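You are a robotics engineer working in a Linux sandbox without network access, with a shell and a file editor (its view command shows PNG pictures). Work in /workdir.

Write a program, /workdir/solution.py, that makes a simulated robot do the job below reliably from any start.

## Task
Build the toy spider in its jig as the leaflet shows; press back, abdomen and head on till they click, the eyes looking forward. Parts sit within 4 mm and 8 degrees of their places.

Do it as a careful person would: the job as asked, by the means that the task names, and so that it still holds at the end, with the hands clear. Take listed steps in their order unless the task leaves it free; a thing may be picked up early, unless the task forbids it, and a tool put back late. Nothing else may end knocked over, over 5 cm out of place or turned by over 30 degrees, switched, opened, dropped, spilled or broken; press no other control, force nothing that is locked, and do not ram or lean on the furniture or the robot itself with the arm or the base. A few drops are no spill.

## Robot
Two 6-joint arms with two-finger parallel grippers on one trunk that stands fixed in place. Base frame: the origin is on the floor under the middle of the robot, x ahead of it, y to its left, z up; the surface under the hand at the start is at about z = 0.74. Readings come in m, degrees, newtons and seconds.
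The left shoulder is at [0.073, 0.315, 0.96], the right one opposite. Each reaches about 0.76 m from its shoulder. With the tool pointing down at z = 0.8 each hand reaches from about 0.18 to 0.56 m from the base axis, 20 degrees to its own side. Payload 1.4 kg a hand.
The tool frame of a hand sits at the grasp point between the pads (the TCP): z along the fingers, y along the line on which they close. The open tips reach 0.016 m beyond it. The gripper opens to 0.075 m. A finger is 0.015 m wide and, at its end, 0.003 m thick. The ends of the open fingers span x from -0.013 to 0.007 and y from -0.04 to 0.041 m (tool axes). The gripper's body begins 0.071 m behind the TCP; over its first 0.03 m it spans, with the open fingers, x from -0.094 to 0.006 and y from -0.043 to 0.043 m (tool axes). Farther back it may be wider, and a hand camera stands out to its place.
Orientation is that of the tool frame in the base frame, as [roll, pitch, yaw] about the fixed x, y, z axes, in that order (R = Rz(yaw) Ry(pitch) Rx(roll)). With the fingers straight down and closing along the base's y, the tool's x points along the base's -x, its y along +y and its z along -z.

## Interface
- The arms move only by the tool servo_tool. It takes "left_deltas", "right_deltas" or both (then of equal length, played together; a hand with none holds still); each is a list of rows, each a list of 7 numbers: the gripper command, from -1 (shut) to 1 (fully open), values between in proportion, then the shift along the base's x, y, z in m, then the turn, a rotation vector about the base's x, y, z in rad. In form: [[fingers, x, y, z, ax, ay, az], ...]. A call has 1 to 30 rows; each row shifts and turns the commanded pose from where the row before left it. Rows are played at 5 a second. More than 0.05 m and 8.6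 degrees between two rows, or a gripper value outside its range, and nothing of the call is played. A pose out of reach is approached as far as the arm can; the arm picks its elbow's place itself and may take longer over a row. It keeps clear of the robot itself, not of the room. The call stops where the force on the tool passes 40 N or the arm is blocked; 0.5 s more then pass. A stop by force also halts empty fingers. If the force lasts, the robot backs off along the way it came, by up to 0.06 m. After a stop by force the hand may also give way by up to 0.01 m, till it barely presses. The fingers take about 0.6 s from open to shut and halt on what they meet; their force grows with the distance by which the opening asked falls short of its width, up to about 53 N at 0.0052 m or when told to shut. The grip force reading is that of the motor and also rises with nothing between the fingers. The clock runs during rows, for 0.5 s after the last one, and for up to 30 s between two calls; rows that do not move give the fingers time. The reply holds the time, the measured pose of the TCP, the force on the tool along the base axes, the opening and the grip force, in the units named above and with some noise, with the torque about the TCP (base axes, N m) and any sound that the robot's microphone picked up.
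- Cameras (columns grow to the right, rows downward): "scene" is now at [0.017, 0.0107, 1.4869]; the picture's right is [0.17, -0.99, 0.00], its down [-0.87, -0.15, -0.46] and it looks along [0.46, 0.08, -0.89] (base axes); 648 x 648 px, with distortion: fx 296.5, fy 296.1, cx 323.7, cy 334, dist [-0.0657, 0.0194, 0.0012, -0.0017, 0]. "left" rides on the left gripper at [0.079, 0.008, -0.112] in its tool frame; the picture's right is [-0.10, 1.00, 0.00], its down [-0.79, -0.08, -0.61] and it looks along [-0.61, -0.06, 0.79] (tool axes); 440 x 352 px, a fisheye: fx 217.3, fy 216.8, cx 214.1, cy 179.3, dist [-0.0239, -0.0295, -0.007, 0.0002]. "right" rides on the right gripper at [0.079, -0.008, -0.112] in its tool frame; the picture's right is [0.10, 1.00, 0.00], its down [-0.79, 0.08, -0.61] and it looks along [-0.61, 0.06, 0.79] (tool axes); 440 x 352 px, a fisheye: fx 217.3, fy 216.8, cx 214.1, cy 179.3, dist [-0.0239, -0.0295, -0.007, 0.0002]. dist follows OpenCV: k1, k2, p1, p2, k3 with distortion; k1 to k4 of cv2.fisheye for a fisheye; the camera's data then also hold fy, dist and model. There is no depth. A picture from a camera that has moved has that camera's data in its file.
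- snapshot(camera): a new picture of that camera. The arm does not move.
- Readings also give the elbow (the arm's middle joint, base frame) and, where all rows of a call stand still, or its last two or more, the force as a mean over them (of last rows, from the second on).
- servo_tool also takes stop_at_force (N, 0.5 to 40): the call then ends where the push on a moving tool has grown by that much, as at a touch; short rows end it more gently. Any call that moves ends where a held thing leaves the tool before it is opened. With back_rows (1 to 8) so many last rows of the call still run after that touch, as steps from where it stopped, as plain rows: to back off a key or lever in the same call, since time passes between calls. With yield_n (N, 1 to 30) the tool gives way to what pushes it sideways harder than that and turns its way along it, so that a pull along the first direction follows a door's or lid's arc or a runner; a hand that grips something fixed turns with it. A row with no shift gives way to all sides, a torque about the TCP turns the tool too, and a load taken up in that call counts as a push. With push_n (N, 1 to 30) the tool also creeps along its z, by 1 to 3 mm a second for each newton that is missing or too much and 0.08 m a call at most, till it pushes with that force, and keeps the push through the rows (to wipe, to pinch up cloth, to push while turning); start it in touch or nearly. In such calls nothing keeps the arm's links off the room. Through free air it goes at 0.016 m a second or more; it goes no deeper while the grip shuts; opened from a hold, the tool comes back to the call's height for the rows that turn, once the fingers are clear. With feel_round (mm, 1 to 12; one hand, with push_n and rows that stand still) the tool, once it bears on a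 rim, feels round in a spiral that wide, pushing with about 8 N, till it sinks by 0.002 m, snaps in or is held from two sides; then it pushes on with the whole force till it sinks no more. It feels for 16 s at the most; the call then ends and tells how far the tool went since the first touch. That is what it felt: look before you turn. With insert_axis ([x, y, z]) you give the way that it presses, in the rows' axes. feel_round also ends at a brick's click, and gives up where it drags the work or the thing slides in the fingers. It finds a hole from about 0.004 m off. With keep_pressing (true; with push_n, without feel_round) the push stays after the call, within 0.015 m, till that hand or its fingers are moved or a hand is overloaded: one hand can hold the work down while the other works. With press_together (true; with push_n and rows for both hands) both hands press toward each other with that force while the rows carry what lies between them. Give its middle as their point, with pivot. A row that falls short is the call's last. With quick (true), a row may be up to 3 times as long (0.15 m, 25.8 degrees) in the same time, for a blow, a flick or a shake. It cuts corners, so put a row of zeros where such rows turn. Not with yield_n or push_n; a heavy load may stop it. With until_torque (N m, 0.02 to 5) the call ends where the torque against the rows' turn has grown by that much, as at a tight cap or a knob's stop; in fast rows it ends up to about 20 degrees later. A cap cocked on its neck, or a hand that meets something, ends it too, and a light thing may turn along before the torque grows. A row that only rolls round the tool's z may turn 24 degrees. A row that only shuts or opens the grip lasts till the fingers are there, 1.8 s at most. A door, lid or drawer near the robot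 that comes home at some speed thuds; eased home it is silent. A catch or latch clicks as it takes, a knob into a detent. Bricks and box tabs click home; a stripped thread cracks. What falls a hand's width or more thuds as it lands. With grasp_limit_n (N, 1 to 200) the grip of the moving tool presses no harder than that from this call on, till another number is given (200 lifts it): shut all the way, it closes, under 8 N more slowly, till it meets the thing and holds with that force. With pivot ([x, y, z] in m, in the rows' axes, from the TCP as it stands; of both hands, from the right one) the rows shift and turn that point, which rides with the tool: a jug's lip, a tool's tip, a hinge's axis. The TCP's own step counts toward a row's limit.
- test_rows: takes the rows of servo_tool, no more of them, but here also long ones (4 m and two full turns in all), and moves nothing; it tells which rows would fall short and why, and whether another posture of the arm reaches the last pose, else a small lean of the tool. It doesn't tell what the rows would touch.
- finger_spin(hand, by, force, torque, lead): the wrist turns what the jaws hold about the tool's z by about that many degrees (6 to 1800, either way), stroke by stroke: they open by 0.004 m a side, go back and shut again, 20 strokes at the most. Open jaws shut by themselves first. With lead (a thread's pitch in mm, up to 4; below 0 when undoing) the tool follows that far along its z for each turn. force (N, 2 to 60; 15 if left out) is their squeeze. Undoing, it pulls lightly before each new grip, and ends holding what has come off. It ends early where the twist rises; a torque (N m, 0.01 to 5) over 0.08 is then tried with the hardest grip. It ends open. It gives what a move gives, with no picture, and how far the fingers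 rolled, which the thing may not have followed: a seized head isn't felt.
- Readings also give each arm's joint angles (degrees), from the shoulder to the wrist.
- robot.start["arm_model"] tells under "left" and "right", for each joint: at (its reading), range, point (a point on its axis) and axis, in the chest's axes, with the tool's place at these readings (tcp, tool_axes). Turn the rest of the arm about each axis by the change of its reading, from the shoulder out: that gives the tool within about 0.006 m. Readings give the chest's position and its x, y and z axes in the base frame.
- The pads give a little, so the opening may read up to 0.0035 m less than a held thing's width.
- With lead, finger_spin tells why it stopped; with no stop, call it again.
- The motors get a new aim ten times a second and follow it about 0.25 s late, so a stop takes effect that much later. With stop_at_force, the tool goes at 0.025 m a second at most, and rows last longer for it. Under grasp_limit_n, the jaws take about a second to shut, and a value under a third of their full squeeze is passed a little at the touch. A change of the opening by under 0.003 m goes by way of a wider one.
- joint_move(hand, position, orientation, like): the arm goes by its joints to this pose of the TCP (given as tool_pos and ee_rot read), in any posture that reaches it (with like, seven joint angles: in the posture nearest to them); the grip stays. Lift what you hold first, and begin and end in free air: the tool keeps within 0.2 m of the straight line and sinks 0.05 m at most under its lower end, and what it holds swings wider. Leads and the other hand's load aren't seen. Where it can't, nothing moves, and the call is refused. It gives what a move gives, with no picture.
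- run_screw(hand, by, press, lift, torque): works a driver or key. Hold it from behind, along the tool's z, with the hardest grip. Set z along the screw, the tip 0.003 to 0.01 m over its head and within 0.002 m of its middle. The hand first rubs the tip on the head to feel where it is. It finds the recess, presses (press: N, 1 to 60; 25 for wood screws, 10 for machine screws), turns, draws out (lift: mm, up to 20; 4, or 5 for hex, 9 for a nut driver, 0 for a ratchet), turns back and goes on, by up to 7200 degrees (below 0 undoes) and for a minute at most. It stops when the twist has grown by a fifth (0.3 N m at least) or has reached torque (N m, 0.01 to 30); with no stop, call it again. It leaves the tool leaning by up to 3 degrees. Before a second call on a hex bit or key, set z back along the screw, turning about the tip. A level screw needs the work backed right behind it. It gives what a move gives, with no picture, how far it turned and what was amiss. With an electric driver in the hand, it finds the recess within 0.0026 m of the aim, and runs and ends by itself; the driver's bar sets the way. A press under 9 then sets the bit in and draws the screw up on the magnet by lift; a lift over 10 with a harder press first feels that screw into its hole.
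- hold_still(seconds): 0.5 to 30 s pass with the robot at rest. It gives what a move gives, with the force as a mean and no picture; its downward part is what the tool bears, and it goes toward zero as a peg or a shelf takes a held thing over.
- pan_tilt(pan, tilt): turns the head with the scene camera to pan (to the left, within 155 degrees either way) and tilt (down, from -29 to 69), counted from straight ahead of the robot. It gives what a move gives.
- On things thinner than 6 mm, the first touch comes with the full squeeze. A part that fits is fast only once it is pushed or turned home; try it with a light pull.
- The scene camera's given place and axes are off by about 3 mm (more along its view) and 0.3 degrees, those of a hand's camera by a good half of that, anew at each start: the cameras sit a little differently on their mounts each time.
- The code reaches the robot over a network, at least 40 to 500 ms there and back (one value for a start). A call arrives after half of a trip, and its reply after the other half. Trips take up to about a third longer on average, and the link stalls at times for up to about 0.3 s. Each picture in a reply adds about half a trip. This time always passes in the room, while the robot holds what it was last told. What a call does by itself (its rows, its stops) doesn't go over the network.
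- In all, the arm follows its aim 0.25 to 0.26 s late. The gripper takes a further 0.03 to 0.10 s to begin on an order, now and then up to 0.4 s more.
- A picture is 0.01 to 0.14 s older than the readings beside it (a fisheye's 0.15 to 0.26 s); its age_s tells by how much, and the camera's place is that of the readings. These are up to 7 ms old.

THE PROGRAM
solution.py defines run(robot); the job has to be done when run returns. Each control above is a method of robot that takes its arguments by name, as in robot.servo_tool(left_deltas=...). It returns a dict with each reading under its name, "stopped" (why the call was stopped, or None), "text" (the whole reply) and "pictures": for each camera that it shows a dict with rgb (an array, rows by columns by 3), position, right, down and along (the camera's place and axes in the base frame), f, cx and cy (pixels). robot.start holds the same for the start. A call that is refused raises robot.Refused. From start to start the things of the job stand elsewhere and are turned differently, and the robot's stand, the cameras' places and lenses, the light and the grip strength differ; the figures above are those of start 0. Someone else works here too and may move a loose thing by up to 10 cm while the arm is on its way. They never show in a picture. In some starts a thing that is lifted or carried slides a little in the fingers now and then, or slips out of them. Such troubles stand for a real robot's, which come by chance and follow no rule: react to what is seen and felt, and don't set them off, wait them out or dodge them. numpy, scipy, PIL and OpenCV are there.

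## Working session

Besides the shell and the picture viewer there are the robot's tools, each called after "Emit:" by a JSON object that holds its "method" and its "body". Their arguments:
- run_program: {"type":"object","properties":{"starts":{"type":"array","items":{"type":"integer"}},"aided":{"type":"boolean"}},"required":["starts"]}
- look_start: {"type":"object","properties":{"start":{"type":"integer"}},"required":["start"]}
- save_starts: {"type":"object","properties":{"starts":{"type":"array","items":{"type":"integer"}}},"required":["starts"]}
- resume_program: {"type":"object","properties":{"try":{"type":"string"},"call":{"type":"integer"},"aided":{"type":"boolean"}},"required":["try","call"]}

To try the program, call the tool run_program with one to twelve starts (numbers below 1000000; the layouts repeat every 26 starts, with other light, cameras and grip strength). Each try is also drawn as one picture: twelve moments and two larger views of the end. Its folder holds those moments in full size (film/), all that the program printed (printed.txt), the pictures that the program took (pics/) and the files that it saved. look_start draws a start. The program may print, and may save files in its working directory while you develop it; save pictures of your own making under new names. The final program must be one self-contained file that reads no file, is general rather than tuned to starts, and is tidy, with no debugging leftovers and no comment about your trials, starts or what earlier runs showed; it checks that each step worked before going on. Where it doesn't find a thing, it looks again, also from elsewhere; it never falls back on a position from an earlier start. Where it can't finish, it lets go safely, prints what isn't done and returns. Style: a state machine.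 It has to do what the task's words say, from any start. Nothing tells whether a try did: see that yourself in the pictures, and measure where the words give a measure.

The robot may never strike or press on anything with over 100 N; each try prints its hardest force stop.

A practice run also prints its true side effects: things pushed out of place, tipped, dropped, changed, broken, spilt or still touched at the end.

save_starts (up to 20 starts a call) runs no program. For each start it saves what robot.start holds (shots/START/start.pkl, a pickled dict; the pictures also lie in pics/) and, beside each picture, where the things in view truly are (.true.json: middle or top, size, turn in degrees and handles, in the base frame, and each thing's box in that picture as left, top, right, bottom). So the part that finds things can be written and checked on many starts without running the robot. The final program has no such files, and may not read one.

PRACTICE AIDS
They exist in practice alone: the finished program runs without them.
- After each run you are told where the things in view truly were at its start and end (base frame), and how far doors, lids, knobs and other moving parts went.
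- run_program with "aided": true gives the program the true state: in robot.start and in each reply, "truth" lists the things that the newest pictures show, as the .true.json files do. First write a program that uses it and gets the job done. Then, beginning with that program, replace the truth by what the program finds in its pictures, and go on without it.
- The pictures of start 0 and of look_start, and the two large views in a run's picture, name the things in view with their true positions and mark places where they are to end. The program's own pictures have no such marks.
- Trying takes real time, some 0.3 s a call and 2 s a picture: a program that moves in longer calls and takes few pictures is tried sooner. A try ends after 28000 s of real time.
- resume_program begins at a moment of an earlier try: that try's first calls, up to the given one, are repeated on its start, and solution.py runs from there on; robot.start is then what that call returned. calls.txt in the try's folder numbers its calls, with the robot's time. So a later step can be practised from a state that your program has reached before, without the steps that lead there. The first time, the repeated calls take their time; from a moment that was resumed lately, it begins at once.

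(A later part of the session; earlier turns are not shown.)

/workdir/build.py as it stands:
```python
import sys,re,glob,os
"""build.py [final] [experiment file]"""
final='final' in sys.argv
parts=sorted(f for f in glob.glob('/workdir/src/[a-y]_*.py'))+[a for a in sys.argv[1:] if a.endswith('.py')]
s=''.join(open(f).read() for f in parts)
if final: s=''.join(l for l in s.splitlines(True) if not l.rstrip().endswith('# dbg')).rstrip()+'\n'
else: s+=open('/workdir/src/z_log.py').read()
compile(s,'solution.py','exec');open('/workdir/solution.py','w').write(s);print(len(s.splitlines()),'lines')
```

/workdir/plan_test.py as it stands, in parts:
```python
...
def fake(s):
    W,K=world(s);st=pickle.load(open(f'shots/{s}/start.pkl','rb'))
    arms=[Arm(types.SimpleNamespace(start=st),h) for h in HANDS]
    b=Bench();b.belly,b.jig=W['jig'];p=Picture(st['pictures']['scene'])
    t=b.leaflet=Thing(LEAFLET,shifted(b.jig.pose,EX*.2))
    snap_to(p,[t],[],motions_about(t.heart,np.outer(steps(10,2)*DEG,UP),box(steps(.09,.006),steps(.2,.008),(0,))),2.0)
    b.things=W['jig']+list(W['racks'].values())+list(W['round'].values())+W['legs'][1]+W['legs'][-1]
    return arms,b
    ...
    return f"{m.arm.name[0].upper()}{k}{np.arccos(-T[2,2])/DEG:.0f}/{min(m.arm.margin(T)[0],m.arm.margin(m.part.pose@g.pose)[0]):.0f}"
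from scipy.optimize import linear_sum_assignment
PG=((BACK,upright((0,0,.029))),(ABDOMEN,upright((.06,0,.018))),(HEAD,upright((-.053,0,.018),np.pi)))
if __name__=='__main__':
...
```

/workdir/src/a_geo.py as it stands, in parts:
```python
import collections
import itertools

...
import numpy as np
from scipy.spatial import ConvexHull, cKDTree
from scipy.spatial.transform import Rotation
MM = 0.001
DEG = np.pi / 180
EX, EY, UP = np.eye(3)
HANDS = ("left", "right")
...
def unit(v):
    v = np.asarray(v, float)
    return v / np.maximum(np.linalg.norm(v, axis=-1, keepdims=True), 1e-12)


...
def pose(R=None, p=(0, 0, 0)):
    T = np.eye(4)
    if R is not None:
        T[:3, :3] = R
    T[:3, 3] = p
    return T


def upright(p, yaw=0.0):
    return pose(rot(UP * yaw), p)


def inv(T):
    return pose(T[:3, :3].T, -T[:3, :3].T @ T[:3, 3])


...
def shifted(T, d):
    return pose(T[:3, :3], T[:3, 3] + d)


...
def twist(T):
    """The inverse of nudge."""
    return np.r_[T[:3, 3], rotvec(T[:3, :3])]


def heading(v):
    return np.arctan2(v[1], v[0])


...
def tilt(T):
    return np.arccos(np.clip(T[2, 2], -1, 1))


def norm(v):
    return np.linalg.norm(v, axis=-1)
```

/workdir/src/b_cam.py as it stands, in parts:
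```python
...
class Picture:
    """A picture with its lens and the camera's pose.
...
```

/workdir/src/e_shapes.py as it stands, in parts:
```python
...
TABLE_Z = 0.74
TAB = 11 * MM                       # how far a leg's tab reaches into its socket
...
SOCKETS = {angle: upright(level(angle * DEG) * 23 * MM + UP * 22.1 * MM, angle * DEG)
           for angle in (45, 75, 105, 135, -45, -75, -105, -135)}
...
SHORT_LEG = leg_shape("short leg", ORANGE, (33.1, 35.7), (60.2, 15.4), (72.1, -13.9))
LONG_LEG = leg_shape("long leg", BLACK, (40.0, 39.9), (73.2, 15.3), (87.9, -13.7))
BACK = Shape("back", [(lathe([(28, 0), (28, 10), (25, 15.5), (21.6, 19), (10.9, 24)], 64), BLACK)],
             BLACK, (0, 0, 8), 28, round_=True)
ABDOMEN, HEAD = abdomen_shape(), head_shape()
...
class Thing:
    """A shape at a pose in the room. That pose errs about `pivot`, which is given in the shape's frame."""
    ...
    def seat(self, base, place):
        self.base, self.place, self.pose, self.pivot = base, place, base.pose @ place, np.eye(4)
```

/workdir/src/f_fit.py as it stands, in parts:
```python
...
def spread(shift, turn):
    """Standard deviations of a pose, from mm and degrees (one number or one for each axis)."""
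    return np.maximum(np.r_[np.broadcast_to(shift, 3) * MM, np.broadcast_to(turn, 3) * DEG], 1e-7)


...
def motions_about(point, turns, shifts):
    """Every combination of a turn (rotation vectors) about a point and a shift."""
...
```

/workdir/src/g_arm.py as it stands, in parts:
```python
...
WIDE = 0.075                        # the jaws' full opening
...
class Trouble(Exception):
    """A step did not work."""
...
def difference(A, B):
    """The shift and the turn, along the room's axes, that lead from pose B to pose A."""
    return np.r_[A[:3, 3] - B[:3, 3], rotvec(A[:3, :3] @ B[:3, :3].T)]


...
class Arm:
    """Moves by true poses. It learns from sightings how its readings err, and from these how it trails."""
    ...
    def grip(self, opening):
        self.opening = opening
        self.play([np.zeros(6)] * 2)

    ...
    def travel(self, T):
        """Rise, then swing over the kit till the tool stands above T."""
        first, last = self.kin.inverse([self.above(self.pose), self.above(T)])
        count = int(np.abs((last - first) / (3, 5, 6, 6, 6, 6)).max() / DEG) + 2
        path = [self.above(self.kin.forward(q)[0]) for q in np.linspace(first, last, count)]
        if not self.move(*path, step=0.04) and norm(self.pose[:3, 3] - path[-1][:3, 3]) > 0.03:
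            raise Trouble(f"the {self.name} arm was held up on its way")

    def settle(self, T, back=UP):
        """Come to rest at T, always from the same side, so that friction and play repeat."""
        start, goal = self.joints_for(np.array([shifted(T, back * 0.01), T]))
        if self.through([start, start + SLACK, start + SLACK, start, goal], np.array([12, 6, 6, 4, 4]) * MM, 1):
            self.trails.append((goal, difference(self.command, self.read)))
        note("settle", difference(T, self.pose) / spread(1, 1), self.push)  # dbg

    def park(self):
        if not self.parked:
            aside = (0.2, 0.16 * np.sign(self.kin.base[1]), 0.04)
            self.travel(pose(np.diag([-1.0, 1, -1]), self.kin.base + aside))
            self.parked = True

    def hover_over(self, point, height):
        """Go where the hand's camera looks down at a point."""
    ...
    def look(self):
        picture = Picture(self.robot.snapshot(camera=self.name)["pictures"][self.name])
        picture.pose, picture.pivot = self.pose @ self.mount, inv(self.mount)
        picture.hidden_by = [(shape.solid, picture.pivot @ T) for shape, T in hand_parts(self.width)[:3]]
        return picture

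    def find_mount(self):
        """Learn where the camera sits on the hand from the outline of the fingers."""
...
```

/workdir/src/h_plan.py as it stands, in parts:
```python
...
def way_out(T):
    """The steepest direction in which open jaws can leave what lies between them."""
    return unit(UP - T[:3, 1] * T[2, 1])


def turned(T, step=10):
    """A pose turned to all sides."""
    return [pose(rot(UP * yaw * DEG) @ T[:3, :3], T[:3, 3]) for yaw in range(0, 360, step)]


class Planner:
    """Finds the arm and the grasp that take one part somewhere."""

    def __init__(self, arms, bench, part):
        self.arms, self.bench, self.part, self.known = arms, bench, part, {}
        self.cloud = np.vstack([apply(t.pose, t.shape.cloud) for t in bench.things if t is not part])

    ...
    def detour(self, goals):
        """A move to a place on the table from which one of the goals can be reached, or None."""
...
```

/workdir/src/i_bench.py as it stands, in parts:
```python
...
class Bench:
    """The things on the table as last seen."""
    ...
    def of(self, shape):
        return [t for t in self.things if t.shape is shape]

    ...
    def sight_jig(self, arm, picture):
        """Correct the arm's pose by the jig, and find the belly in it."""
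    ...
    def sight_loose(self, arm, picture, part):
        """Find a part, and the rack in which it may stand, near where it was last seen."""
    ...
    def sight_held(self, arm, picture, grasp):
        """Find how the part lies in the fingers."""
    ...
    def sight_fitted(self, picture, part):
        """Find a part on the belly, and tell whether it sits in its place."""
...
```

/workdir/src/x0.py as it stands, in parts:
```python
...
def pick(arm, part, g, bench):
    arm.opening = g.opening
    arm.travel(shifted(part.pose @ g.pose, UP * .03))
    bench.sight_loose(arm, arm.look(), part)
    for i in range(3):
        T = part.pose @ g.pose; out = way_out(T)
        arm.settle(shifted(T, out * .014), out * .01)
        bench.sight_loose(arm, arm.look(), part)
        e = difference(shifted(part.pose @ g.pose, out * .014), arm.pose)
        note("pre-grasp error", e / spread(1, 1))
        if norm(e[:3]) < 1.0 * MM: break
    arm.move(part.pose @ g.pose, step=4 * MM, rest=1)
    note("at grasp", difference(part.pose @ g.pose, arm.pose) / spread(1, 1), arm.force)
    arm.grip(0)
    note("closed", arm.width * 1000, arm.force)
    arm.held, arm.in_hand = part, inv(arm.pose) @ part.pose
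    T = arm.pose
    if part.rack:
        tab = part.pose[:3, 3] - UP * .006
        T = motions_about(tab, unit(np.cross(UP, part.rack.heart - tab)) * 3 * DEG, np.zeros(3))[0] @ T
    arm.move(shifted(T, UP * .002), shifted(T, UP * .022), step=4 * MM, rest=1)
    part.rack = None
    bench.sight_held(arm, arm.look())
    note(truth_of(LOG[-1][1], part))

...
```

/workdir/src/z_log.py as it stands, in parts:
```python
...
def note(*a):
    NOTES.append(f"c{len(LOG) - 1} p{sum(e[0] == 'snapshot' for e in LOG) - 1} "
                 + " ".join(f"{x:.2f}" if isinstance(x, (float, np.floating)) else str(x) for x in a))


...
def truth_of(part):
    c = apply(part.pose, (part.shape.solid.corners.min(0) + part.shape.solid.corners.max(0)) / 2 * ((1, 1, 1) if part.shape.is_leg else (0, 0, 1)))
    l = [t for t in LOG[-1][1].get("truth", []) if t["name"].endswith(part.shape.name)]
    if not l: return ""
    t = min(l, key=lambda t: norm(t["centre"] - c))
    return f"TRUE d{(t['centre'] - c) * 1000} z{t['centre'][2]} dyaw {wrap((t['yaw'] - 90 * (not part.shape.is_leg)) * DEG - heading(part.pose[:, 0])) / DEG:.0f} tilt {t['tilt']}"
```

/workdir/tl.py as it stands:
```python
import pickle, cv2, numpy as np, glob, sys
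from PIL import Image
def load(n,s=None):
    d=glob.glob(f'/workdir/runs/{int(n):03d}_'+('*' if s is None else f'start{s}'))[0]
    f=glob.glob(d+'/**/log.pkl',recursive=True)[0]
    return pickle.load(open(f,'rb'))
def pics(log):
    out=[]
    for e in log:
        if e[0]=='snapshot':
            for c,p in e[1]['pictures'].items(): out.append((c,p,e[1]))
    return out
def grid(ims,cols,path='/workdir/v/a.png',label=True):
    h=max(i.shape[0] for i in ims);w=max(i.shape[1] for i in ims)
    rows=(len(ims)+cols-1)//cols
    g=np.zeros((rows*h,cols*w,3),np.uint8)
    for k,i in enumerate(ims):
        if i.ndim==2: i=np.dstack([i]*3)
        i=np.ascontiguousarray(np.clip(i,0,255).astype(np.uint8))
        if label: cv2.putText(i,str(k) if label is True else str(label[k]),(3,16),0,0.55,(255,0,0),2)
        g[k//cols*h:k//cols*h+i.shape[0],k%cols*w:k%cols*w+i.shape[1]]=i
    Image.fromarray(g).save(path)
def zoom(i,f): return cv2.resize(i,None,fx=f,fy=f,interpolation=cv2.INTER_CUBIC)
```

```bash
cd /workdir && cat > src/j_job.py <<'E'
# ---------------------------------------------------------------- the job

STEPS = [(SHORT_LEG, SOCKETS[angle]) for angle in (75, 105, -75, -105)]
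STEPS += [(LONG_LEG, SOCKETS[angle]) for angle in (-45, -135, 45, 135)]
STEPS += [(BACK, upright((0, 0, 29 * MM))), (ABDOMEN, upright((60 * MM, 0, 18 * MM))),
          (HEAD, upright((-53 * MM, 0, 18 * MM), np.pi))]

# Where to aim, try by try, from the place that the pictures give: mm along the line of sight and across it.
AIMS = [(0, 0), (0, 0), (1.5, 0), (-1.5, 0), (0, 0), (3, 0), (-3, 0), (0, 1.5), (0, -1.5),
        (2, 1.5), (-2, -1.5), (2, -1.5), (-2, 1.5), (4.5, 0), (-4.5, 0)]
TOUCH = 4.5         # newtons; more than the joints' friction shows on a slow descent
MOST_TROUBLES = 14

State = enum.Enum("State", "SURVEY CALIBRATE CHOOSE APPROACH PICK LIFT CARRY AIM INSERT PRESS SET_DOWN RELEASE "
                           "SEARCH INSPECT RECOVER GIVE_UP FINISH DONE")


def name_of(step):
    shape, place = step
    where = f"{'front' if place[0, 3] < 0 else 'rear'} {'right' if place[1, 3] > 0 else 'left'} " * shape.is_leg
    return f"the spider's {where}{shape.name}"


class Builder:
    """The state machine. Each state is a method of the same name, which returns the next state."""

    def __init__(self, robot):
        self.robot, self.bench = robot, Bench()
        self.arms = [Arm(robot, name) for name in HANDS]
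        self.todo, self.unchecked = list(STEPS), [BACK, ABDOMEN, HEAD]
        self.arm, self.part, self.grasp = self.arms[0], None, None
        self.base, self.place = None, None      # where the part is going: its place on the belly, or on the table
        self.tries, self.troubles = 0, 0

    def run(self):
        state = State.SURVEY
        while state is not State.DONE:
            note("STATE", state.name, f"t={self.arm.reply['t']:.0f}")  # dbg
            try:
                state = getattr(self, state.name.lower())()
            except (Trouble, self.robot.Refused) as trouble:
                print(f"In state {state.name}: {trouble}.")
                note("TROUBLE", trouble)  # dbg
                self.troubles += 1
                state = {State.GIVE_UP: State.FINISH, State.FINISH: State.DONE}.get(state, State.RECOVER)
        print("Not in place: " + ", ".join(map(name_of, self.todo)) + "." if self.todo else "The spider is built.")

    # ---- helpers

    def goal(self, height=0.0):
        """The pose that the part is to take, or one above it."""
        return shifted(self.base.pose @ self.place if self.base else self.place, UP * height)

    def tool_at(self, height):
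        """The tool's pose for the present try, with the part so high above its goal."""
        sight = unit((self.goal() - self.arm.pose @ self.arm.mount)[:3, 3] * (1, 1, 0))
        aside = np.array(AIMS[self.tries]) @ (sight, np.cross(UP, sight)) * MM
        return shifted(self.goal(height), aside) @ inv(self.arm.in_hand)

    def height(self):
        return (self.part.pose - self.goal())[2, 3]

    def line_up(self, target, sight, within):
        """Come to rest at the tool pose that target() gives once sight() has corrected it."""
        def miss():
            error = (target() @ self.arm.in_hand - self.arm.pose @ self.arm.in_hand)[:3, 3]
            return norm(error * (1, 1, 0.4))

        for _ in range(4):
            self.arm.settle(target(), way_out(target()) if not self.arm.held else UP)
            sight()
            note("miss", miss() / MM)  # dbg
            if miss() < 4 * MM:
                break
        for _ in range(3):
            if miss() > within:
                self.arm.settle(target(), way_out(target()) if not self.arm.held else UP)
        note("MISS", miss() / MM)  # dbg
        if miss() > 4 * MM:
            raise Trouble(f"the {self.arm.name} hand did not get where it should")

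    def sight_part(self):
        if not self.bench.sight_loose(self.arm, self.arm.look(), self.part):
            raise Trouble(f"the {self.part.shape.name} is not where it was")

    def sight_load(self):
        picture = self.arm.look()
        self.bench.sight_held(self.arm, picture, self.grasp)
        if self.base:
            self.bench.sight_jig(self.arm, picture)
        note("load", twist(inv(self.goal()) @ self.part.pose) / spread(1, 1), truth_of(self.part))  # dbg

    def begin(self, move, base):
        self.arm, self.part, self.grasp, self.tries = move.arm, move.part, move.grasp, 0
        self.base, self.place = base, inv(base.pose) @ move.goal if base else move.goal
        note("=====", move.part.shape.name, move.arm.name, bool(base), round(heading(self.place[:, 0]) / DEG), move.grasp.width * 1000, tilt(-move.goal @ move.grasp.pose) / DEG)  # dbg
        return State.APPROACH

    def try_again(self):
        if self.tries + 1 == len(AIMS):
            self.tries = 0
            raise Trouble(f"the {self.part.shape.name} does not go into its place")
        self.arm.move(shifted(self.arm.pose, UP * max(4 * MM, TAB + 3 * MM - self.height())), rest=0)
        self.tries += 1
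        return State.AIM

    # ---- states

    def survey(self):
        """Find the whole kit, turning the head for another look while something is missing."""
        for arm in self.arms:
            arm.park()
        for glance in (None, (0, 58), (25, 55), (-25, 55), (0, 45)):
            if glance:
                self.robot.pan_tilt(pan=glance[0], tilt=glance[1])
            if self.bench.survey(Picture(self.robot.snapshot(camera="scene")["pictures"]["scene"])):
                return State.CALIBRATE
        print("Some of the kit is not to be seen.")
        return State.GIVE_UP

    def calibrate(self):
        """Let each arm find its camera's seat, and its own true pose by the jig."""
        for arm in self.arms[::-1]:
            arm.leaflet = self.bench.leaflet
            arm.find_mount()
            arm.hover_over(self.bench.belly.heart, 0.09)
            self.bench.sight_jig(arm, arm.look())
            arm.park()
        return State.CHOOSE

    def choose(self):
        """Plan the next move: the next step of the leaflet, or a way round over the table that makes it possible."""
        bench = self.bench
        while self.unchecked:       # what the half-built spider would put out of reach is fetched beforehand
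            part = bench.of(self.unchecked.pop(0))[0]
            number = [shape for shape, _ in STEPS].index(part.shape)
            goals = turned(bench.belly.pose @ STEPS[number][1])
            built = [Thing(shape, bench.belly.pose @ place) for shape, place in STEPS[:number]]
            if not Planner(self.arms, bench, part, built).move(part.pose, goals):
                move = Planner(self.arms, bench, part).detour(goals if part.shape.round else goals[:1])
                if move:
                    self.unchecked.insert(0, part.shape)
                    return self.begin(move, None)
        shape = self.todo[0][0]
        places = [bench.belly.pose @ place for other, place in self.todo if other is shape]
        goals = [turned(T) if shape.round else [T] for T in places]
        planners = [Planner(self.arms, bench, t) for t in bench.of(shape) if t.base is not bench.belly]
        moves = [[planner.move(planner.part.pose, poses) for planner in planners] for poses in goals]
        chosen = linear_sum_assignment([[move.cost if move else 200 for move in row] for row in moves])[1][0]
        if moves[0][chosen]:
            return self.begin(moves[0][chosen], bench.belly)
        move = planners[chosen].detour(goals[0])
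        if not move:
            print(f"The {shape.name} can't be grasped.")
            return State.GIVE_UP
        return self.begin(move, None)

    def approach(self):
        """Look at the part from above, and plan anew if it lies otherwise than was thought."""
        for arm in self.arms:
            if arm is not self.arm:
                arm.park()
        planned = self.part.pose
        self.arm.opening = self.grasp.before
        self.arm.travel(shifted(planned @ self.grasp.pose, UP * 0.03))
        self.sight_part()
        change = difference(self.part.pose, planned)
        return State.CHOOSE if norm(change[:3]) > 0.012 or norm(change[3:]) > 12 * DEG else State.PICK

    def pick(self):
        arm, part, grasp = self.arm, self.part, self.grasp
        arm.in_hand = inv(grasp.pose) @ pose(p=grasp.point)
        self.line_up(lambda: shifted(part.pose @ grasp.pose, way_out(part.pose @ grasp.pose) * 0.014), self.sight_part, 1.2 * MM)
        arm.move(part.pose @ grasp.pose)
        note("at grasp", twist(inv(part.pose @ grasp.pose) @ arm.pose) / spread(1, 1), arm.push)  # dbg
        arm.grip(0)
        note("closed", arm.width * 1000, arm.push)  # dbg
        if not -3.5 * MM < arm.width - grasp.width < 2 * MM:
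            raise Trouble(f"the fingers missed the {part.shape.name}")
        arm.held, arm.in_hand, arm.held_width = part, inv(arm.pose) @ part.pose, arm.width
        return State.LIFT

    def lift(self):
        """A leg is leant toward the middle of its rack first, or the light rack may hang on to its tab."""
        arm, part, rack = self.arm, self.part, self.part.base
        T = arm.pose
        if rack:
            tab = part.pose[:3, 3] - UP * TAB / 2
            T = motions_about(tab, unit(np.cross(UP, rack.heart - tab)) * 3 * DEG, np.zeros(3))[0] @ T
        part.base = None
        arm.move(shifted(T, UP * 2 * MM), shifted(T, UP * 0.022))
        if self.bench.sight_held(arm, arm.look(), self.grasp) < 0.3:
            raise Trouble(f"the {part.shape.name} is not seen in the fingers")
        return State.CARRY

    def carry(self):
        self.arm.travel(self.tool_at(0))
        self.sight_load()
        return State.AIM if self.base else State.SET_DOWN

    def aim(self):
        self.line_up(lambda: self.tool_at(TAB + 3 * MM), self.sight_load, 0.8 * MM)
        return State.INSERT if self.part.shape.is_leg else State.PRESS

    def insert(self):
        """Feel for the socket, then slide the leg home."""
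        arm = self.arm
        arm.move(self.tool_at(TAB - 6 * MM), step=2 * MM, rest=2)
        note("PECK", self.tries, self.height() / MM, arm.push)  # dbg
        if arm.push < TOUCH:
            arm.move(self.tool_at(-1 * MM), step=2 * MM, rest=2)
            note("home", self.height() / MM, arm.push)  # dbg
        self.sight_load()
        if self.height() > TAB - 3 * MM:
            return self.try_again()
        if self.height() > 2 * MM:
            self.tries = 0
            arm.move(self.tool_at(-2 * MM), step=2 * MM, rest=2)
            note("again", self.height() / MM, arm.push)  # dbg
            self.sight_load()
        return State.RELEASE if self.height() < 5 * MM else self.try_again()

    def press(self):
        """Push the part on to its peg till it is heard to click."""
        arm = self.arm
        for height in np.arange(3, -14, -3) * MM:
            arm.move(self.tool_at(height), step=1.6 * MM, rest=2)
            note("PRESS", self.tries, height / MM, self.height() / MM, arm.push)  # dbg
            if "snap" in arm.reply["text"] or "click" in arm.reply["text"]:
                self.sight_load()  # dbg
                return State.RELEASE
            if arm.push > (9 if self.height() > 4 * MM else 20):
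                break
        return self.try_again()

    def set_down(self):
        self.arm.settle(self.tool_at(8 * MM))
        for height in np.arange(2, -11, -2.5) * MM:
            self.arm.move(self.tool_at(height), step=2 * MM, rest=2)
            note("down", height / MM, self.height() / MM, self.arm.push)  # dbg
            if self.arm.push > TOUCH:
                break
        return State.RELEASE

    def release(self):
        """Ease off, let go, and see that the part stays in its place."""
        arm, part = self.arm, self.part
        if arm.push > TOUCH:
            arm.move(arm.pose, rest=0)
        arm.held = None
        arm.grip(self.grasp.after)
        arm.move(shifted(arm.pose, way_out(arm.pose) * 0.024), step=6 * MM)
        if not self.base:
            part.pose, part.pivot = self.place, pose(p=part.shape.heart)
            return State.CHOOSE
        part.seat(self.base, self.place)
        picture = arm.look()
        self.bench.sight_jig(arm, picture)
        if not self.bench.sight_fitted(picture, part):
            note("NOT FITTED")  # dbg
        self.todo.pop(0)
        return State.CHOOSE if self.todo else State.FINISH

    def recover(self):
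        arm = self.arm
        if self.troubles > 4:
            return State.GIVE_UP
        if arm.held:
            return State.CARRY
        arm.grip(self.grasp.before if self.grasp else WIDE)
        arm.travel(arm.pose)
        return State.CHOOSE if self.part else State.SURVEY

    def give_up(self):
        return State.FINISH

    def finish(self):
        for arm in self.arms:
            arm.park()
        self.robot.snapshot(camera="scene")  # dbg
        return State.DONE


def run(robot):
    Builder(robot).run()
E
python3 - <<'E'
s=open('src/h_plan.py').read()
s=s.replace("def __init__(self, arms, bench, part):","def __init__(self, arms, bench, part, to_come=()):").replace("for t in bench.things if t is not part])","for t in (*bench.things, *to_come) if t is not part])")
open('src/h_plan.py','w').write(s)
s=open('src/a_geo.py').read()
s=s.replace("import itertools","import enum\nimport itertools").replace("from scipy.spatial import","from scipy.optimize import linear_sum_assignment\nfrom scipy.spatial import",1)
open('src/a_geo.py','w').write(s)
E
python3 build.py
```

```text
1444 lines
```

Emit:
{"method": "run_program", "body": {"starts": [21], "aided": true}}

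```text
start 21: the program ran to its end; ended at 530 s after 272 calls; force stops 0; side effects: none; picture: runs/011_start21/film.png
truly, at the start (base frame, m): short leg middle [0.477, 0.206, 0.775], turned 66.0 degrees; short leg middle [0.519, 0.188, 0.775], turned 66.0 degrees; long leg middle [0.565, 0.177, 0.777], turned 66.0 degrees; long leg middle [0.607, 0.158, 0.777], turned 66.0 degrees; short leg middle [0.361, -0.373, 0.775], turned -54.0 degrees; short leg middle [0.398, -0.345, 0.775], turned -54.0 degrees; long leg middle [0.44, -0.325, 0.777], turned -54.0 degrees; long leg middle [0.477, -0.298, 0.777], turned -54.0 degrees; spider back middle [0.389, -0.155, 0.752], turned -49.0 degrees; spider abdomen middle [0.676, -0.214, 0.764], turned -132.0 degrees; spider head middle [0.696, -0.028, 0.756], turned 165.0 degrees; house side middle [0.31, 0.57, 0.779], turned -90.0 degrees; bare tree middle [0.385, 0.57, 0.796], turned -90.0 degrees; leg block middle [0.419, -0.335, 0.751], turned -54.0 degrees; slotted block middle [0.385, 0.57, 0.748], turned -90.0 degrees; window gable middle [0.46, 0.57, 0.811], turned -90.0 degrees
truly, at the end (base frame, m): short leg middle [0.572, 0.011, 0.775], turned 74.0 degrees; short leg middle [0.541, 0.012, 0.775], turned 105.0 degrees; long leg middle [0.508, 0.002, 0.777], turned 134.0 degrees; long leg middle [0.603, 0.002, 0.777], turned 45.0 degrees; short leg middle [0.571, -0.103, 0.775], turned -75.0 degrees; short leg middle [0.539, -0.102, 0.775], turned -106.0 degrees; long leg middle [0.603, -0.093, 0.777], turned -45.0 degrees; long leg middle [0.508, -0.093, 0.777], turned -134.0 degrees; spider back middle [0.555, -0.045, 0.781], turned -44.0 degrees; spider abdomen middle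 [0.615, -0.045, 0.782], turned -103.0 degrees; spider head middle [0.502, -0.046, 0.774], turned -92.0 degrees; house side middle [0.31, 0.57, 0.779], turned -90.0 degrees; bare tree middle [0.385, 0.57, 0.796], turned -90.0 degrees; slotted block middle [0.385, 0.57, 0.748], turned -90.0 degrees; window gable middle [0.46, 0.57, 0.811], turned -90.0 degrees; leg block middle [0.422, -0.336, 0.751], turned -54.0 degrees
The spider is built.
```

```bash
cd /workdir && grep "=====\|PECK\|PRESS \|FITTED\|TROUBLE\|TEXT\|again\|eyes\|cpu\|down" runs/011_start21/notes.txt | grep -v STATE| cut -c1-150
```

```text
c19 p6 ===== head right False 120 34.00 54.00
c21 p7 eyes 5.00 0.06
c23 p8 eyes 15.00 0.08
c31 p10 down 2.00 4.61 4.83
c34 p10 ===== short leg left True 75 14.00 41.32
c51 p15 PECK 0 4.67 2.04
c57 p17 FITTED short leg 0.93 [ 0.3 -0.5  0.6 -0.7 -0.6  0.1] TRUE d[ 5.6  6.1 -1.1] z0.775 dyaw -1 tilt 0
c57 p17 ===== short leg left True 105 14.00 50.94
c71 p22 PECK 0 3.49 0.97
c76 p24 FITTED short leg 0.97 [ 0.3 -0.   0.7 -0.2 -0.2 -0.5] TRUE d[ 4.2  6.4 -1. ] z0.775 dyaw 0 tilt 0
c76 p24 ===== short leg right True -75 14.00 27.30
c92 p29 PECK 0 4.08 1.13
c97 p31 FITTED short leg 0.96 [-0.1  0.7  0.3  0.3 -0.5 -0. ] TRUE d[ 3.8  4.  -0.8] z0.775 dyaw 0 tilt 0
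c97 p31 ===== short leg right True -105 14.00 31.89
c111 p36 PECK 0 5.26 1.56
c116 p38 FITTED short leg 0.95 [-0.1  0.4 -0.2  0.2 -0.3  0.3] TRUE d[ 4.2  4.6 -0.1] z0.775 dyaw -1 tilt 0
c116 p38 ===== long leg right True -45 14.00 31.24
c130 p43 PECK 0 5.76 1.60
c135 p45 FITTED long leg 0.95 [ 0.1  0.6  0.3  0.9 -0.4 -0.2] TRUE d[ 5.7  4.  -0.9] z0.777 dyaw 0 tilt 0
c135 p45 ===== long leg right True -135 14.00 50.60
c150 p50 PECK 0 5.57 1.42
c155 p52 FITTED long leg 0.90 [ 0.6  0.3  1.   1.6 -0.2  0.1] TRUE d[ 4.9  4.7 -1.5] z0.777 dyaw 1 tilt 0
c155 p52 ===== long leg left True 45 14.00 40.86
c171 p57 PECK 0 4.54 2.18
c176 p59 FITTED long leg 0.97 [ 0.4 -0.5  0.2 -0.9 -0.5 -0. ] TRUE d[ 5.   6.  -0.9] z0.777 dyaw -1 tilt 0
c176 p59 ===== long leg left True 135 6.00 40.97
c191 p64 PECK 0 8.23 6.68
c197 p66 PECK 1 5.06 3.15
c202 p68 FITTED long leg 0.83 [-0.3  0.3  0.1 -0.3  0.  -0.7] TRUE d[ 4.5  6.  -0.5] z0.777 dyaw 0 tilt 0
c202 p68 ===== back right True 10 56.00 25.01
c218 p73 PRESS 0 3.00 4.20 2.34
c219 p73 PRESS 0 0.00 0.70 1.65
c220 p73 PRESS 0 -3.00 -1.60 3.32
c221 p73 TEXT None heard: snap
c221 p73 PRESS 0 -6.00 -3.31 5.96
c226 p75 FITTED back 0.85 [ 0.9  0.7 -2.5  1.4  1.9  0. ] TRUE d[2.8 4.8 2.5] z0.781 dyaw -144 tilt 0
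c226 p75 ===== abdomen right True 30 50.00 39.99
c240 p80 PRESS 0 3.00 5.02 3.81
c241 p80 PRESS 0 0.00 0.54 1.51
c242 p80 TEXT None heard: snap
c242 p80 PRESS 0 -3.00 -0.47 3.58
c246 p82 FITTED abdomen 0.90 [ 0.3 -0.1 -0.5 -0.1 -0.   0. ] TRUE d[4.8 5.6 0.5] z0.782 dyaw 138 tilt 0
c246 p82 ===== head right True 180 34.00 14.99
c248 p83 eyes -35.00 0.46
c248 p83 ===== head left True 180 34.00 29.99
c252 p84 eyes 0.00 0.51
c254 p85 eyes 0.00 0.35
c264 p88 PRESS 0 3.00 6.94 8.42
c265 p88 TEXT None heard: snap
c265 p88 PRESS 0 0.00 1.10 10.22
c270 p90 FITTED head 0.88 [ 1.7 -1.1  1.8 -1.5  2.6 -0.3] TRUE d[ 7.2  3.6 -2.2] z0.774 dyaw -1 tilt 0
c272 p91 cpu 21.19
```

View /workdir/runs/011_start21/film.png

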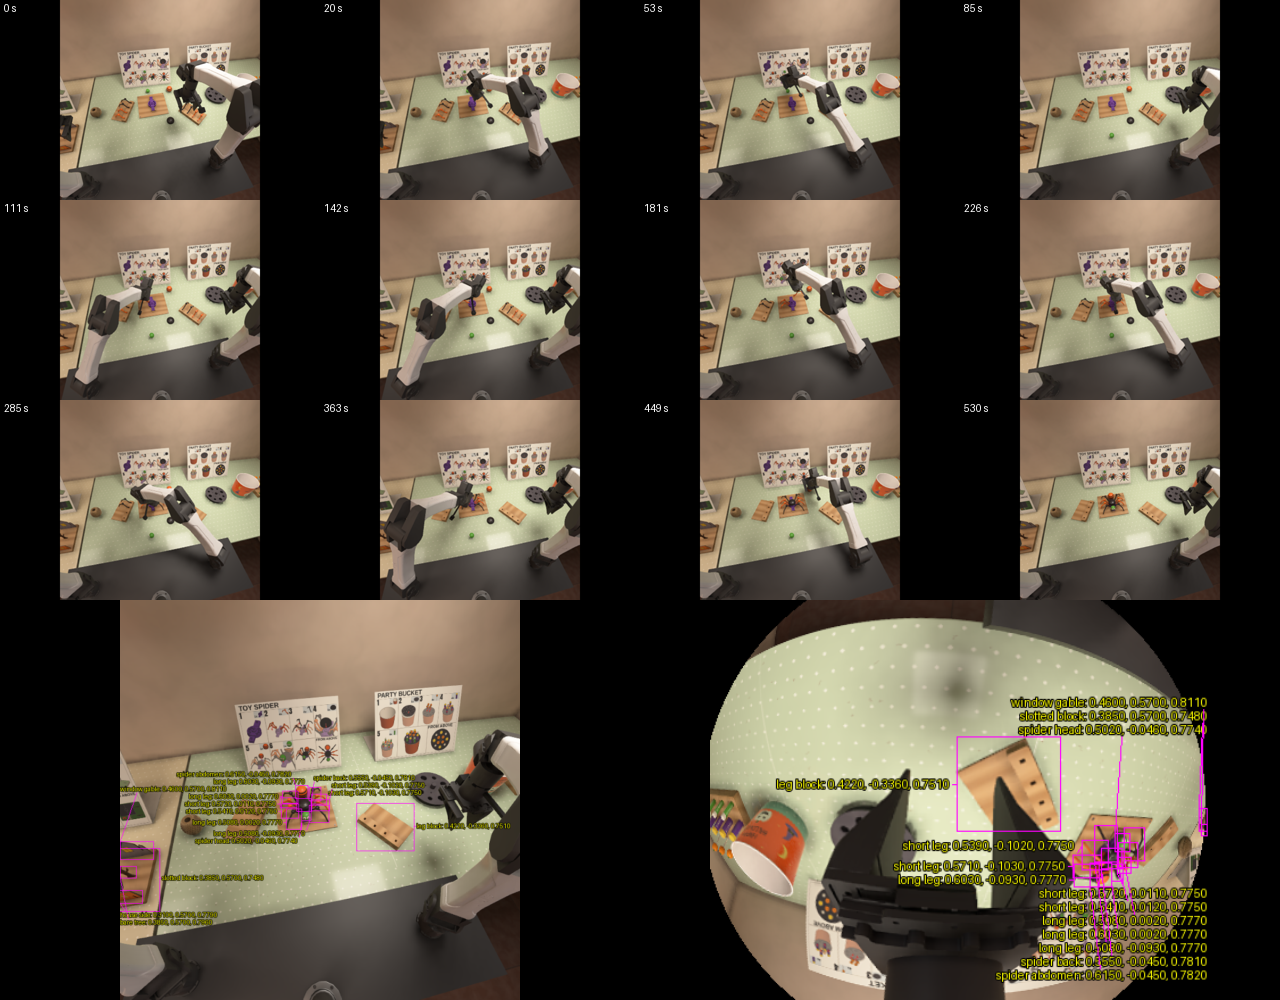

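```bash
cd /workdir && ls runs/011_start21
python3 - <<'E'
s=open('src/j_job.py').read()
s=s.replace('''        arm.travel(arm.pose)
''','''        if self.part: arm.look(); arm.hover_over(self.part.heart * (1, 1, 0) + UP * TABLE_Z, 0.13); arm.look(); arm.park(); self.robot.snapshot(camera="scene")  # dbg
        arm.travel(arm.pose)
''').replace("self.troubles > 4","self.troubles > 1")
open('src/j_job.py','w').write(s)
E
cat > summ.py <<'E'
"""summ.py run: per start, one line per move + judge from the last truth"""
from tl import *
import re
def judge(L):
    T={}
    tr=[e[1]['truth'] for e in L if e[0]=='snapshot' and 'scene' in e[1]['pictures'] and e[1].get('truth')]
    if not tr: return ''
    tr=tr[-1];b=[t for t in tr if t['name']=='spider back']
    if not b: return 'no back'
    c=np.array(b[0]['centre']);out=[]
    for t in tr:
        if t['name'] in('short leg','long leg'):
            a=min((75,105,-75,-105) if 'short' in t['name'] else(45,135,-45,-135),key=lambda a:abs(a-t['yaw']))
            r,z=(.0588,.775) if 'short' in t['name'] else(.0668,.777)
            e=np.array(t['centre'])-[c[0]+r*np.cos(np.radians(a)),c[1]+r*np.sin(np.radians(a)),z];out.append((np.linalg.norm(e)*1000,abs(t['yaw']-a),t['tilt']))
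        if t['name']=='spider head': out.append((np.linalg.norm(t['centre']-c-[-.053,0,-.007])*1000,abs(t['yaw']+90),t['tilt']));hy=t['yaw']+90
        if t['name']=='spider abdomen': out.append((np.linalg.norm(t['centre']-c-[.06,0,.001])*1000,0,t['tilt']))
    return f'n={len(out)} backz={c[2]} worst mm,yaw,tilt={np.max(out,0).round(1)}'
for d in sorted(glob.glob(f'/workdir/runs/{int(sys.argv[1]):03d}_*')):
    s=int(d.split('start')[1]);line=''
    for l in open(d+'/notes.txt'):
        w=l.split()
        if len(w)<3: continue
        if w[2]=='=====':
            line+=f" | {w[3][:2]}{w[-5][0].upper()}{'' if w[-4]=='True' else '~'}{ {'14.00':'r','12.00':'F','6.00':'S'}.get(w[-2],'')}{float(w[-1]):.0f}"
        elif w[2]=='PECK' or (w[2]=='STATE' and w[3]=='PRESS'): line+='.'
        elif w[2]=='TROUBLE' or w[2]=='NOT' or w[2]=='SLID': line+=f" [{w[0]} {w[1]} {' '.join(w[2+(w[2]=='TROUBLE'):])[:70]}]"
        elif w[2]=='TEXT' and 'snap' not in l: line+=f" <{w[0]} {' '.join(w[3:])[:60]}>"
        elif w[2]=='STATE': t=w[4]
        elif 'Error' in l: line+=' '+l
    print(s,t,line,'\n   =>',judge(load(int(sys.argv[1]),s)))
E
python3 summ.py 11; python3 build.py
```

```text
calls.txt
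film
film.png
log.pkl
notes.txt
pics
printed.txt
solution.py
traces.pkl
21 t=522  | heR~54 | shLr41. | shLr51. | shRr27. | shRr32. | loRr31. | loRr51. | loLr41. | loLS41.. | baR25. | abR40. | heR15 | heL30. 
   => n=10 backz=0.781 worst mm,yaw,tilt=[2. 2. 0.]
1445 lines
```

Emit:
{"method": "run_program", "body": {"starts": [0,1,3,4,7,10], "aided": true}}

```text
start 0: the program ran to its end; ended at 566 s after 303 calls; force stops 0; side effects: none; picture: runs/012_start0/film.png
truly, at the start (base frame, m): short leg middle [0.471, 0.444, 0.775], turned 93.0 degrees; short leg middle [0.517, 0.447, 0.775], turned 93.0 degrees; long leg middle [0.562, 0.458, 0.777], turned 93.0 degrees; long leg middle [0.608, 0.461, 0.777], turned 93.0 degrees; short leg middle [0.485, -0.176, 0.775], turned -91.0 degrees; short leg middle [0.531, -0.177, 0.775], turned -91.0 degrees; long leg middle [0.577, -0.186, 0.777], turned -91.0 degrees; long leg middle [0.623, -0.187, 0.777], turned -91.0 degrees; spider back middle [0.467, 0.33, 0.752], turned 90.0 degrees; spider abdomen middle [0.434, -0.066, 0.764], turned 64.0 degrees; spider head middle [0.416, 0.107, 0.756], turned -125.0 degrees; treat insert middle [0.545, -0.39, 0.764], turned -80.0 degrees; house side middle [0.31, 0.77, 0.779], turned -90.0 degrees; bare tree middle [0.385, 0.77, 0.796], turned -90.0 degrees; party bucket middle [0.545, -0.625, 0.812], turned -180.0 degrees; slotted block middle [0.385, 0.77, 0.748], turned -90.0 degrees
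truly, at the end (base frame, m): short leg middle [0.54, 0.213, 0.775], turned 106.0 degrees; short leg middle [0.571, 0.213, 0.775], turned 75.0 degrees; long leg middle [0.508, 0.203, 0.777], turned 135.0 degrees; long leg middle [0.603, 0.203, 0.777], turned 44.0 degrees; short leg middle [0.54, 0.098, 0.775], turned -105.0 degrees; short leg middle [0.571, 0.098, 0.775], turned -75.0 degrees; long leg middle [0.508, 0.108, 0.777], turned -134.0 degrees; long leg middle [0.603, 0.108, 0.777], turned -45.0 degrees; spider back middle [0.555, 0.156, 0.781], turned 63.0 degrees; spider abdomen middle [0.615, 0.156, 0.782], turned 80.0 degrees; spider head middle [0.502, 0.156, 0.774], turned -90.0 degrees; ball of twine middle [0.527, 0.59, 0.776], turned -115.0 degrees; leg block middle [0.54, 0.453, 0.751], turned -86.0 degrees; treat insert middle [0.545, -0.39, 0.764], turned -80.0 degrees; party bucket middle [0.545, -0.625, 0.812], turned -180.0 degrees; bare tree middle [0.385, 0.77, 0.796], turned -90.0 degrees
The spider is built.

start 1: the program ran to its end; ended at 390 s after 223 calls; force stops 0; side effects: none; picture: runs/012_start1/film.png
truly, at the start (base frame, m): short leg middle [0.522, 0.242, 0.775], turned 86.0 degrees; short leg middle [0.568, 0.239, 0.775], turned 86.0 degrees; long leg middle [0.615, 0.244, 0.777], turned 86.0 degrees; long leg middle [0.661, 0.242, 0.777], turned 86.0 degrees; short leg middle [0.381, -0.242, 0.775], turned -84.0 degrees; short leg middle [0.427, -0.237, 0.775], turned -84.0 degrees; long leg middle [0.473, -0.24, 0.777], turned -84.0 degrees; long leg middle [0.519, -0.235, 0.777], turned -84.0 degrees; spider back middle [0.702, 0.072, 0.752], turned 125.0 degrees; spider abdomen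 middle [0.68, -0.224, 0.764], turned -76.0 degrees; spider head middle [0.359, -0.061, 0.756], turned 128.0 degrees; house side middle [0.31, 0.62, 0.779], turned -90.0 degrees; bare tree middle [0.385, 0.62, 0.796], turned -90.0 degrees; slotted block middle [0.385, 0.62, 0.748], turned -90.0 degrees; window gable middle [0.46, 0.62, 0.811], turned -90.0 degrees; ball of twine middle [0.542, 0.381, 0.776], turned -94.0 degrees
truly, at the end (base frame, m): short leg middle [0.571, 0.063, 0.775], turned 75.0 degrees; short leg middle [0.54, 0.062, 0.775], turned 105.0 degrees; long leg middle [0.509, 0.054, 0.777], turned 134.0 degrees; long leg middle [0.604, 0.052, 0.777], turned 44.0 degrees; short leg middle [0.571, -0.052, 0.775], turned -75.0 degrees; short leg middle [0.54, -0.052, 0.775], turned -105.0 degrees; long leg middle [0.508, -0.043, 0.777], turned -134.0 degrees; long leg middle [0.603, -0.042, 0.777], turned -45.0 degrees; spider back middle [0.344, 0.032, 0.752], turned 87.0 degrees; spider abdomen middle [0.68, -0.224, 0.764], turned -76.0 degrees; spider head middle [0.359, -0.061, 0.756], turned 128.0 degrees; house side middle [0.31, 0.62, 0.779], turned -90.0 degrees; bare tree middle [0.385, 0.62, 0.796], turned -90.0 degrees; slotted block middle [0.385, 0.62, 0.748], turned -90.0 degrees; window gable middle [0.46, 0.62, 0.811], turned -90.0 degrees; ball of twine middle [0.542, 0.381, 0.776], turned -94.0 degrees
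In state CARRY: the back slipped out of the fingers.
In state APPROACH: the back is not where it was.
Not in place: the spider's back, the spider's abdomen, the spider's head.

start 3: the program ran to its end; ended at 609 s after 303 calls; force stops 0; side effects: none; picture: runs/012_start3/film.png
truly, at the start (base frame, m): short leg middle [0.368, 0.17, 0.775], turned 88.0 degrees; short leg middle [0.414, 0.169, 0.775], turned 88.0 degrees; long leg middle [0.46, 0.175, 0.777], turned 88.0 degrees; long leg middle [0.506, 0.174, 0.777], turned 88.0 degrees; short leg middle [0.473, -0.318, 0.775], turned -96.0 degrees; short leg middle [0.519, -0.323, 0.775], turned -96.0 degrees; long leg middle [0.564, -0.335, 0.777], turned -96.0 degrees; long leg middle [0.609, -0.34, 0.777], turned -96.0 degrees; spider back middle [0.318, 0.006, 0.752], turned 62.0 degrees; spider abdomen middle [0.34, -0.192, 0.764], turned -77.0 degrees; spider head middle [0.641, 0.053, 0.756], turned 146.0 degrees; bare tree middle [0.335, 0.57, 0.796], turned -90.0 degrees; house side middle [0.26, 0.57, 0.779], turned -90.0 degrees; window gable middle [0.41, 0.57, 0.811], turned -90.0 degrees; slotted block middle [0.335, 0.57, 0.748], turned -90.0 degrees; ball of twine middle [0.469, 0.35, 0.776], turned -67.0 degrees
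truly, at the end (base frame, m): short leg middle [0.49, 0.012, 0.775], turned 105.0 degrees; short leg middle [0.521, 0.012, 0.775], turned 75.0 degrees; long leg middle [0.458, 0.003, 0.777], turned 135.0 degrees; long leg middle [0.553, 0.002, 0.777], turned 45.0 degrees; short leg middle [0.49, -0.102, 0.775], turned -106.0 degrees; short leg middle [0.521, -0.102, 0.775], turned -75.0 degrees; long leg middle [0.553, -0.092, 0.777], turned -45.0 degrees; long leg middle [0.459, -0.093, 0.777], turned -135.0 degrees; spider back middle [0.505, -0.045, 0.781], turned 40.0 degrees; spider abdomen middle [0.565, -0.045, 0.782], turned -72.0 degrees; spider head middle [0.452, -0.045, 0.774], turned -92.0 degrees; house side middle [0.26, 0.57, 0.779], turned -90.0 degrees; bare tree middle [0.335, 0.57, 0.796], turned -90.0 degrees; window gable middle [0.41, 0.57, 0.811], turned -90.0 degrees; slotted block middle [0.335, 0.57, 0.748], turned -90.0 degrees; ball of twine middle [0.469, 0.35, 0.776], turned -67.0 degrees
The spider is built.

start 4: the program ran to its end; ended at 601 s after 333 calls; force stops 0; side effects: none; picture: runs/012_start4/film.png
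truly, at the start (base frame, m): short leg middle [0.328, 0.427, 0.775], turned 81.0 degrees; short leg middle [0.374, 0.42, 0.775], turned 81.0 degrees; long leg middle [0.42, 0.421, 0.777], turned 81.0 degrees; long leg middle [0.466, 0.414, 0.777], turned 81.0 degrees; short leg middle [0.334, -0.188, 0.775], turned -71.0 degrees; short leg middle [0.378, -0.173, 0.775], turned -71.0 degrees; long leg middle [0.424, -0.165, 0.777], turned -71.0 degrees; long leg middle [0.467, -0.15, 0.777], turned -71.0 degrees; spider back middle [0.682, 0.371, 0.752], turned 88.0 degrees; spider abdomen middle [0.355, 0.011, 0.764], turned -154.0 degrees; spider head middle [0.631, -0.075, 0.756], turned 142.0 degrees; leg block middle [0.401, -0.169, 0.751], turned -71.0 degrees; ball of twine middle [0.431, 0.594, 0.776], turned -84.0 degrees; leg block middle [0.397, 0.42, 0.751], turned -99.0 degrees; house side middle [0.26, 0.77, 0.779], turned -90.0 degrees; bare tree middle [0.335, 0.77, 0.796], turned -90.0 degrees
truly, at the end (base frame, m): short leg middle [0.489, 0.212, 0.775], turned 106.0 degrees; short leg middle [0.521, 0.213, 0.775], turned 75.0 degrees; long leg middle [0.458, 0.203, 0.777], turned 135.0 degrees; long leg middle [0.552, 0.204, 0.777], turned 46.0 degrees; short leg middle [0.49, 0.098, 0.775], turned -105.0 degrees; short leg middle [0.521, 0.098, 0.775], turned -75.0 degrees; long leg middle [0.554, 0.109, 0.777], turned -44.0 degrees; long leg middle [0.458, 0.108, 0.777], turned -135.0 degrees; spider back middle [0.505, 0.155, 0.781], turned 48.0 degrees; spider abdomen middle [0.565, 0.155, 0.782], turned -87.0 degrees; spider head middle [0.332, -0.001, 0.757], turned 96.0 degrees; leg block middle [0.397, 0.421, 0.751], turned -99.0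 degrees; ball of twine middle [0.431, 0.594, 0.776], turned -84.0 degrees; treat insert middle [0.495, -0.39, 0.764], turned -80.0 degrees; party bucket middle [0.495, -0.625, 0.812], turned -180.0 degrees; window gable middle [0.41, 0.77, 0.811], turned -90.0 degrees
In state APPROACH: the head is not where it was.
In state APPROACH: the head is not where it was.
Not in place: the spider's head.

start 7: the program ran to its end; ended at 364 s after 187 calls; force stops 0; side effects: none; picture: runs/012_start7/film.png
truly, at the start (base frame, m): short leg middle [0.318, 0.344, 0.775], turned 91.0 degrees; short leg middle [0.364, 0.345, 0.775], turned 91.0 degrees; long leg middle [0.41, 0.354, 0.777], turned 91.0 degrees; long leg middle [0.456, 0.355, 0.777], turned 91.0 degrees; short leg middle [0.502, -0.162, 0.775], turned -75.0 degrees; short leg middle [0.547, -0.15, 0.775], turned -75.0 degrees; long leg middle [0.593, -0.146, 0.777], turned -75.0 degrees; long leg middle [0.638, -0.134, 0.777], turned -75.0 degrees; spider back middle [0.763, 0.356, 0.752], turned 102.0 degrees; spider abdomen middle [0.655, 0.08, 0.764], turned 87.0 degrees; spider head middle [0.399, -0.157, 0.756], turned -149.0 degrees; leg block middle [0.387, 0.35, 0.751], turned -89.0 degrees; treat insert middle [0.495, -0.44, 0.764], turned -80.0 degrees; spider belly middle [0.509, 0.105, 0.762], turned -90.0 degrees; party bucket middle [0.495, -0.675, 0.812], turned 180.0 degrees; ball of twine middle [0.516, 0.489, 0.776], turned -57.0 degrees
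truly, at the end (base frame, m): short leg middle [0.52, 0.162, 0.775], turned 75.0 degrees; short leg middle [0.489, 0.162, 0.775], turned 106.0 degrees; long leg middle [0.552, 0.153, 0.777], turned 44.0 degrees; long leg middle [0.457, 0.153, 0.777], turned 135.0 degrees; short leg middle [0.49, 0.048, 0.775], turned -104.0 degrees; short leg middle [0.52, 0.048, 0.775], turned -75.0 degrees; long leg middle [0.458, 0.057, 0.777], turned -133.0 degrees; long leg middle [0.553, 0.058, 0.777], turned -44.0 degrees; spider back middle [0.763, 0.356, 0.752], turned 102.0 degrees; spider abdomen middle [0.655, 0.08, 0.764], turned 87.0 degrees; spider head middle [0.399, -0.157, 0.756], turned -149.0 degrees; leg block middle [0.388, 0.353, 0.751], turned -90.0 degrees; ball of twine middle [0.516, 0.489, 0.776], turned -57.0 degrees; treat insert middle [0.495, -0.44, 0.764], turned -80.0 degrees; bare tree middle [0.335, 0.72, 0.796], turned -90.0 degrees; house side middle [0.26, 0.72, 0.779], turned -90.0 degrees
The back can't be grasped.
Not in place: the spider's back, the spider's abdomen, the spider's head.

start 10: the program ran to its end; ended at 443 s after 252 calls; force stops 0; side effects: none; picture: runs/012_start10/film.png
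truly, at the start (base frame, m): short leg middle [0.425, 0.307, 0.775], turned 86.0 degrees; short leg middle [0.471, 0.304, 0.775], turned 86.0 degrees; long leg middle [0.518, 0.309, 0.777], turned 86.0 degrees; long leg middle [0.563, 0.307, 0.777], turned 86.0 degrees; short leg middle [0.544, -0.29, 0.775], turned -68.0 degrees; short leg middle [0.586, -0.272, 0.775], turned -68.0 degrees; long leg middle [0.632, -0.262, 0.777], turned -68.0 degrees; long leg middle [0.674, -0.245, 0.777], turned -68.0 degrees; spider back middle [0.414, -0.008, 0.752], turned 85.0 degrees; spider abdomen middle [0.622, -0.128, 0.764], turned -71.0 degrees; spider head middle [0.445, -0.189, 0.756], turned 113.0 degrees; leg block middle [0.494, 0.307, 0.751], turned -94.0 degrees; spider belly middle [0.608, 0.055, 0.762], turned -90.0 degrees; treat insert middle [0.595, -0.49, 0.764], turned -80.0 degrees; ball of twine middle [0.529, 0.459, 0.776], turned -84.0 degrees
truly, at the end (base frame, m): short leg middle [0.621, 0.113, 0.775], turned 74.0 degrees; short leg middle [0.59, 0.113, 0.775], turned 103.0 degrees; long leg middle [0.653, 0.103, 0.777], turned 44.0 degrees; long leg middle [0.558, 0.104, 0.777], turned 134.0 degrees; short leg middle [0.59, -0.002, 0.775], turned -104.0 degrees; short leg middle [0.621, -0.001, 0.775], turned -74.0 degrees; long leg middle [0.558, 0.008, 0.777], turned -134.0 degrees; long leg middle [0.653, 0.009, 0.777], turned -43.0 degrees; spider back middle [0.605, 0.056, 0.781], turned 99.0 degrees; spider abdomen middle [0.665, 0.056, 0.782], turned -85.0 degrees; spider head middle [0.552, 0.056, 0.774], turned -89.0 degrees; house side middle [0.36, 0.67, 0.779], turned -90.0 degrees; ball of twine middle [0.529, 0.459, 0.776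], turned -84.0 degrees; slotted block middle [0.435, 0.67, 0.748], turned -90.0 degrees; leg block middle [0.498, 0.31, 0.751], turned -94.0 degrees; window gable middle [0.51, 0.67, 0.811], turned -90.0 degrees
The spider is built.
```

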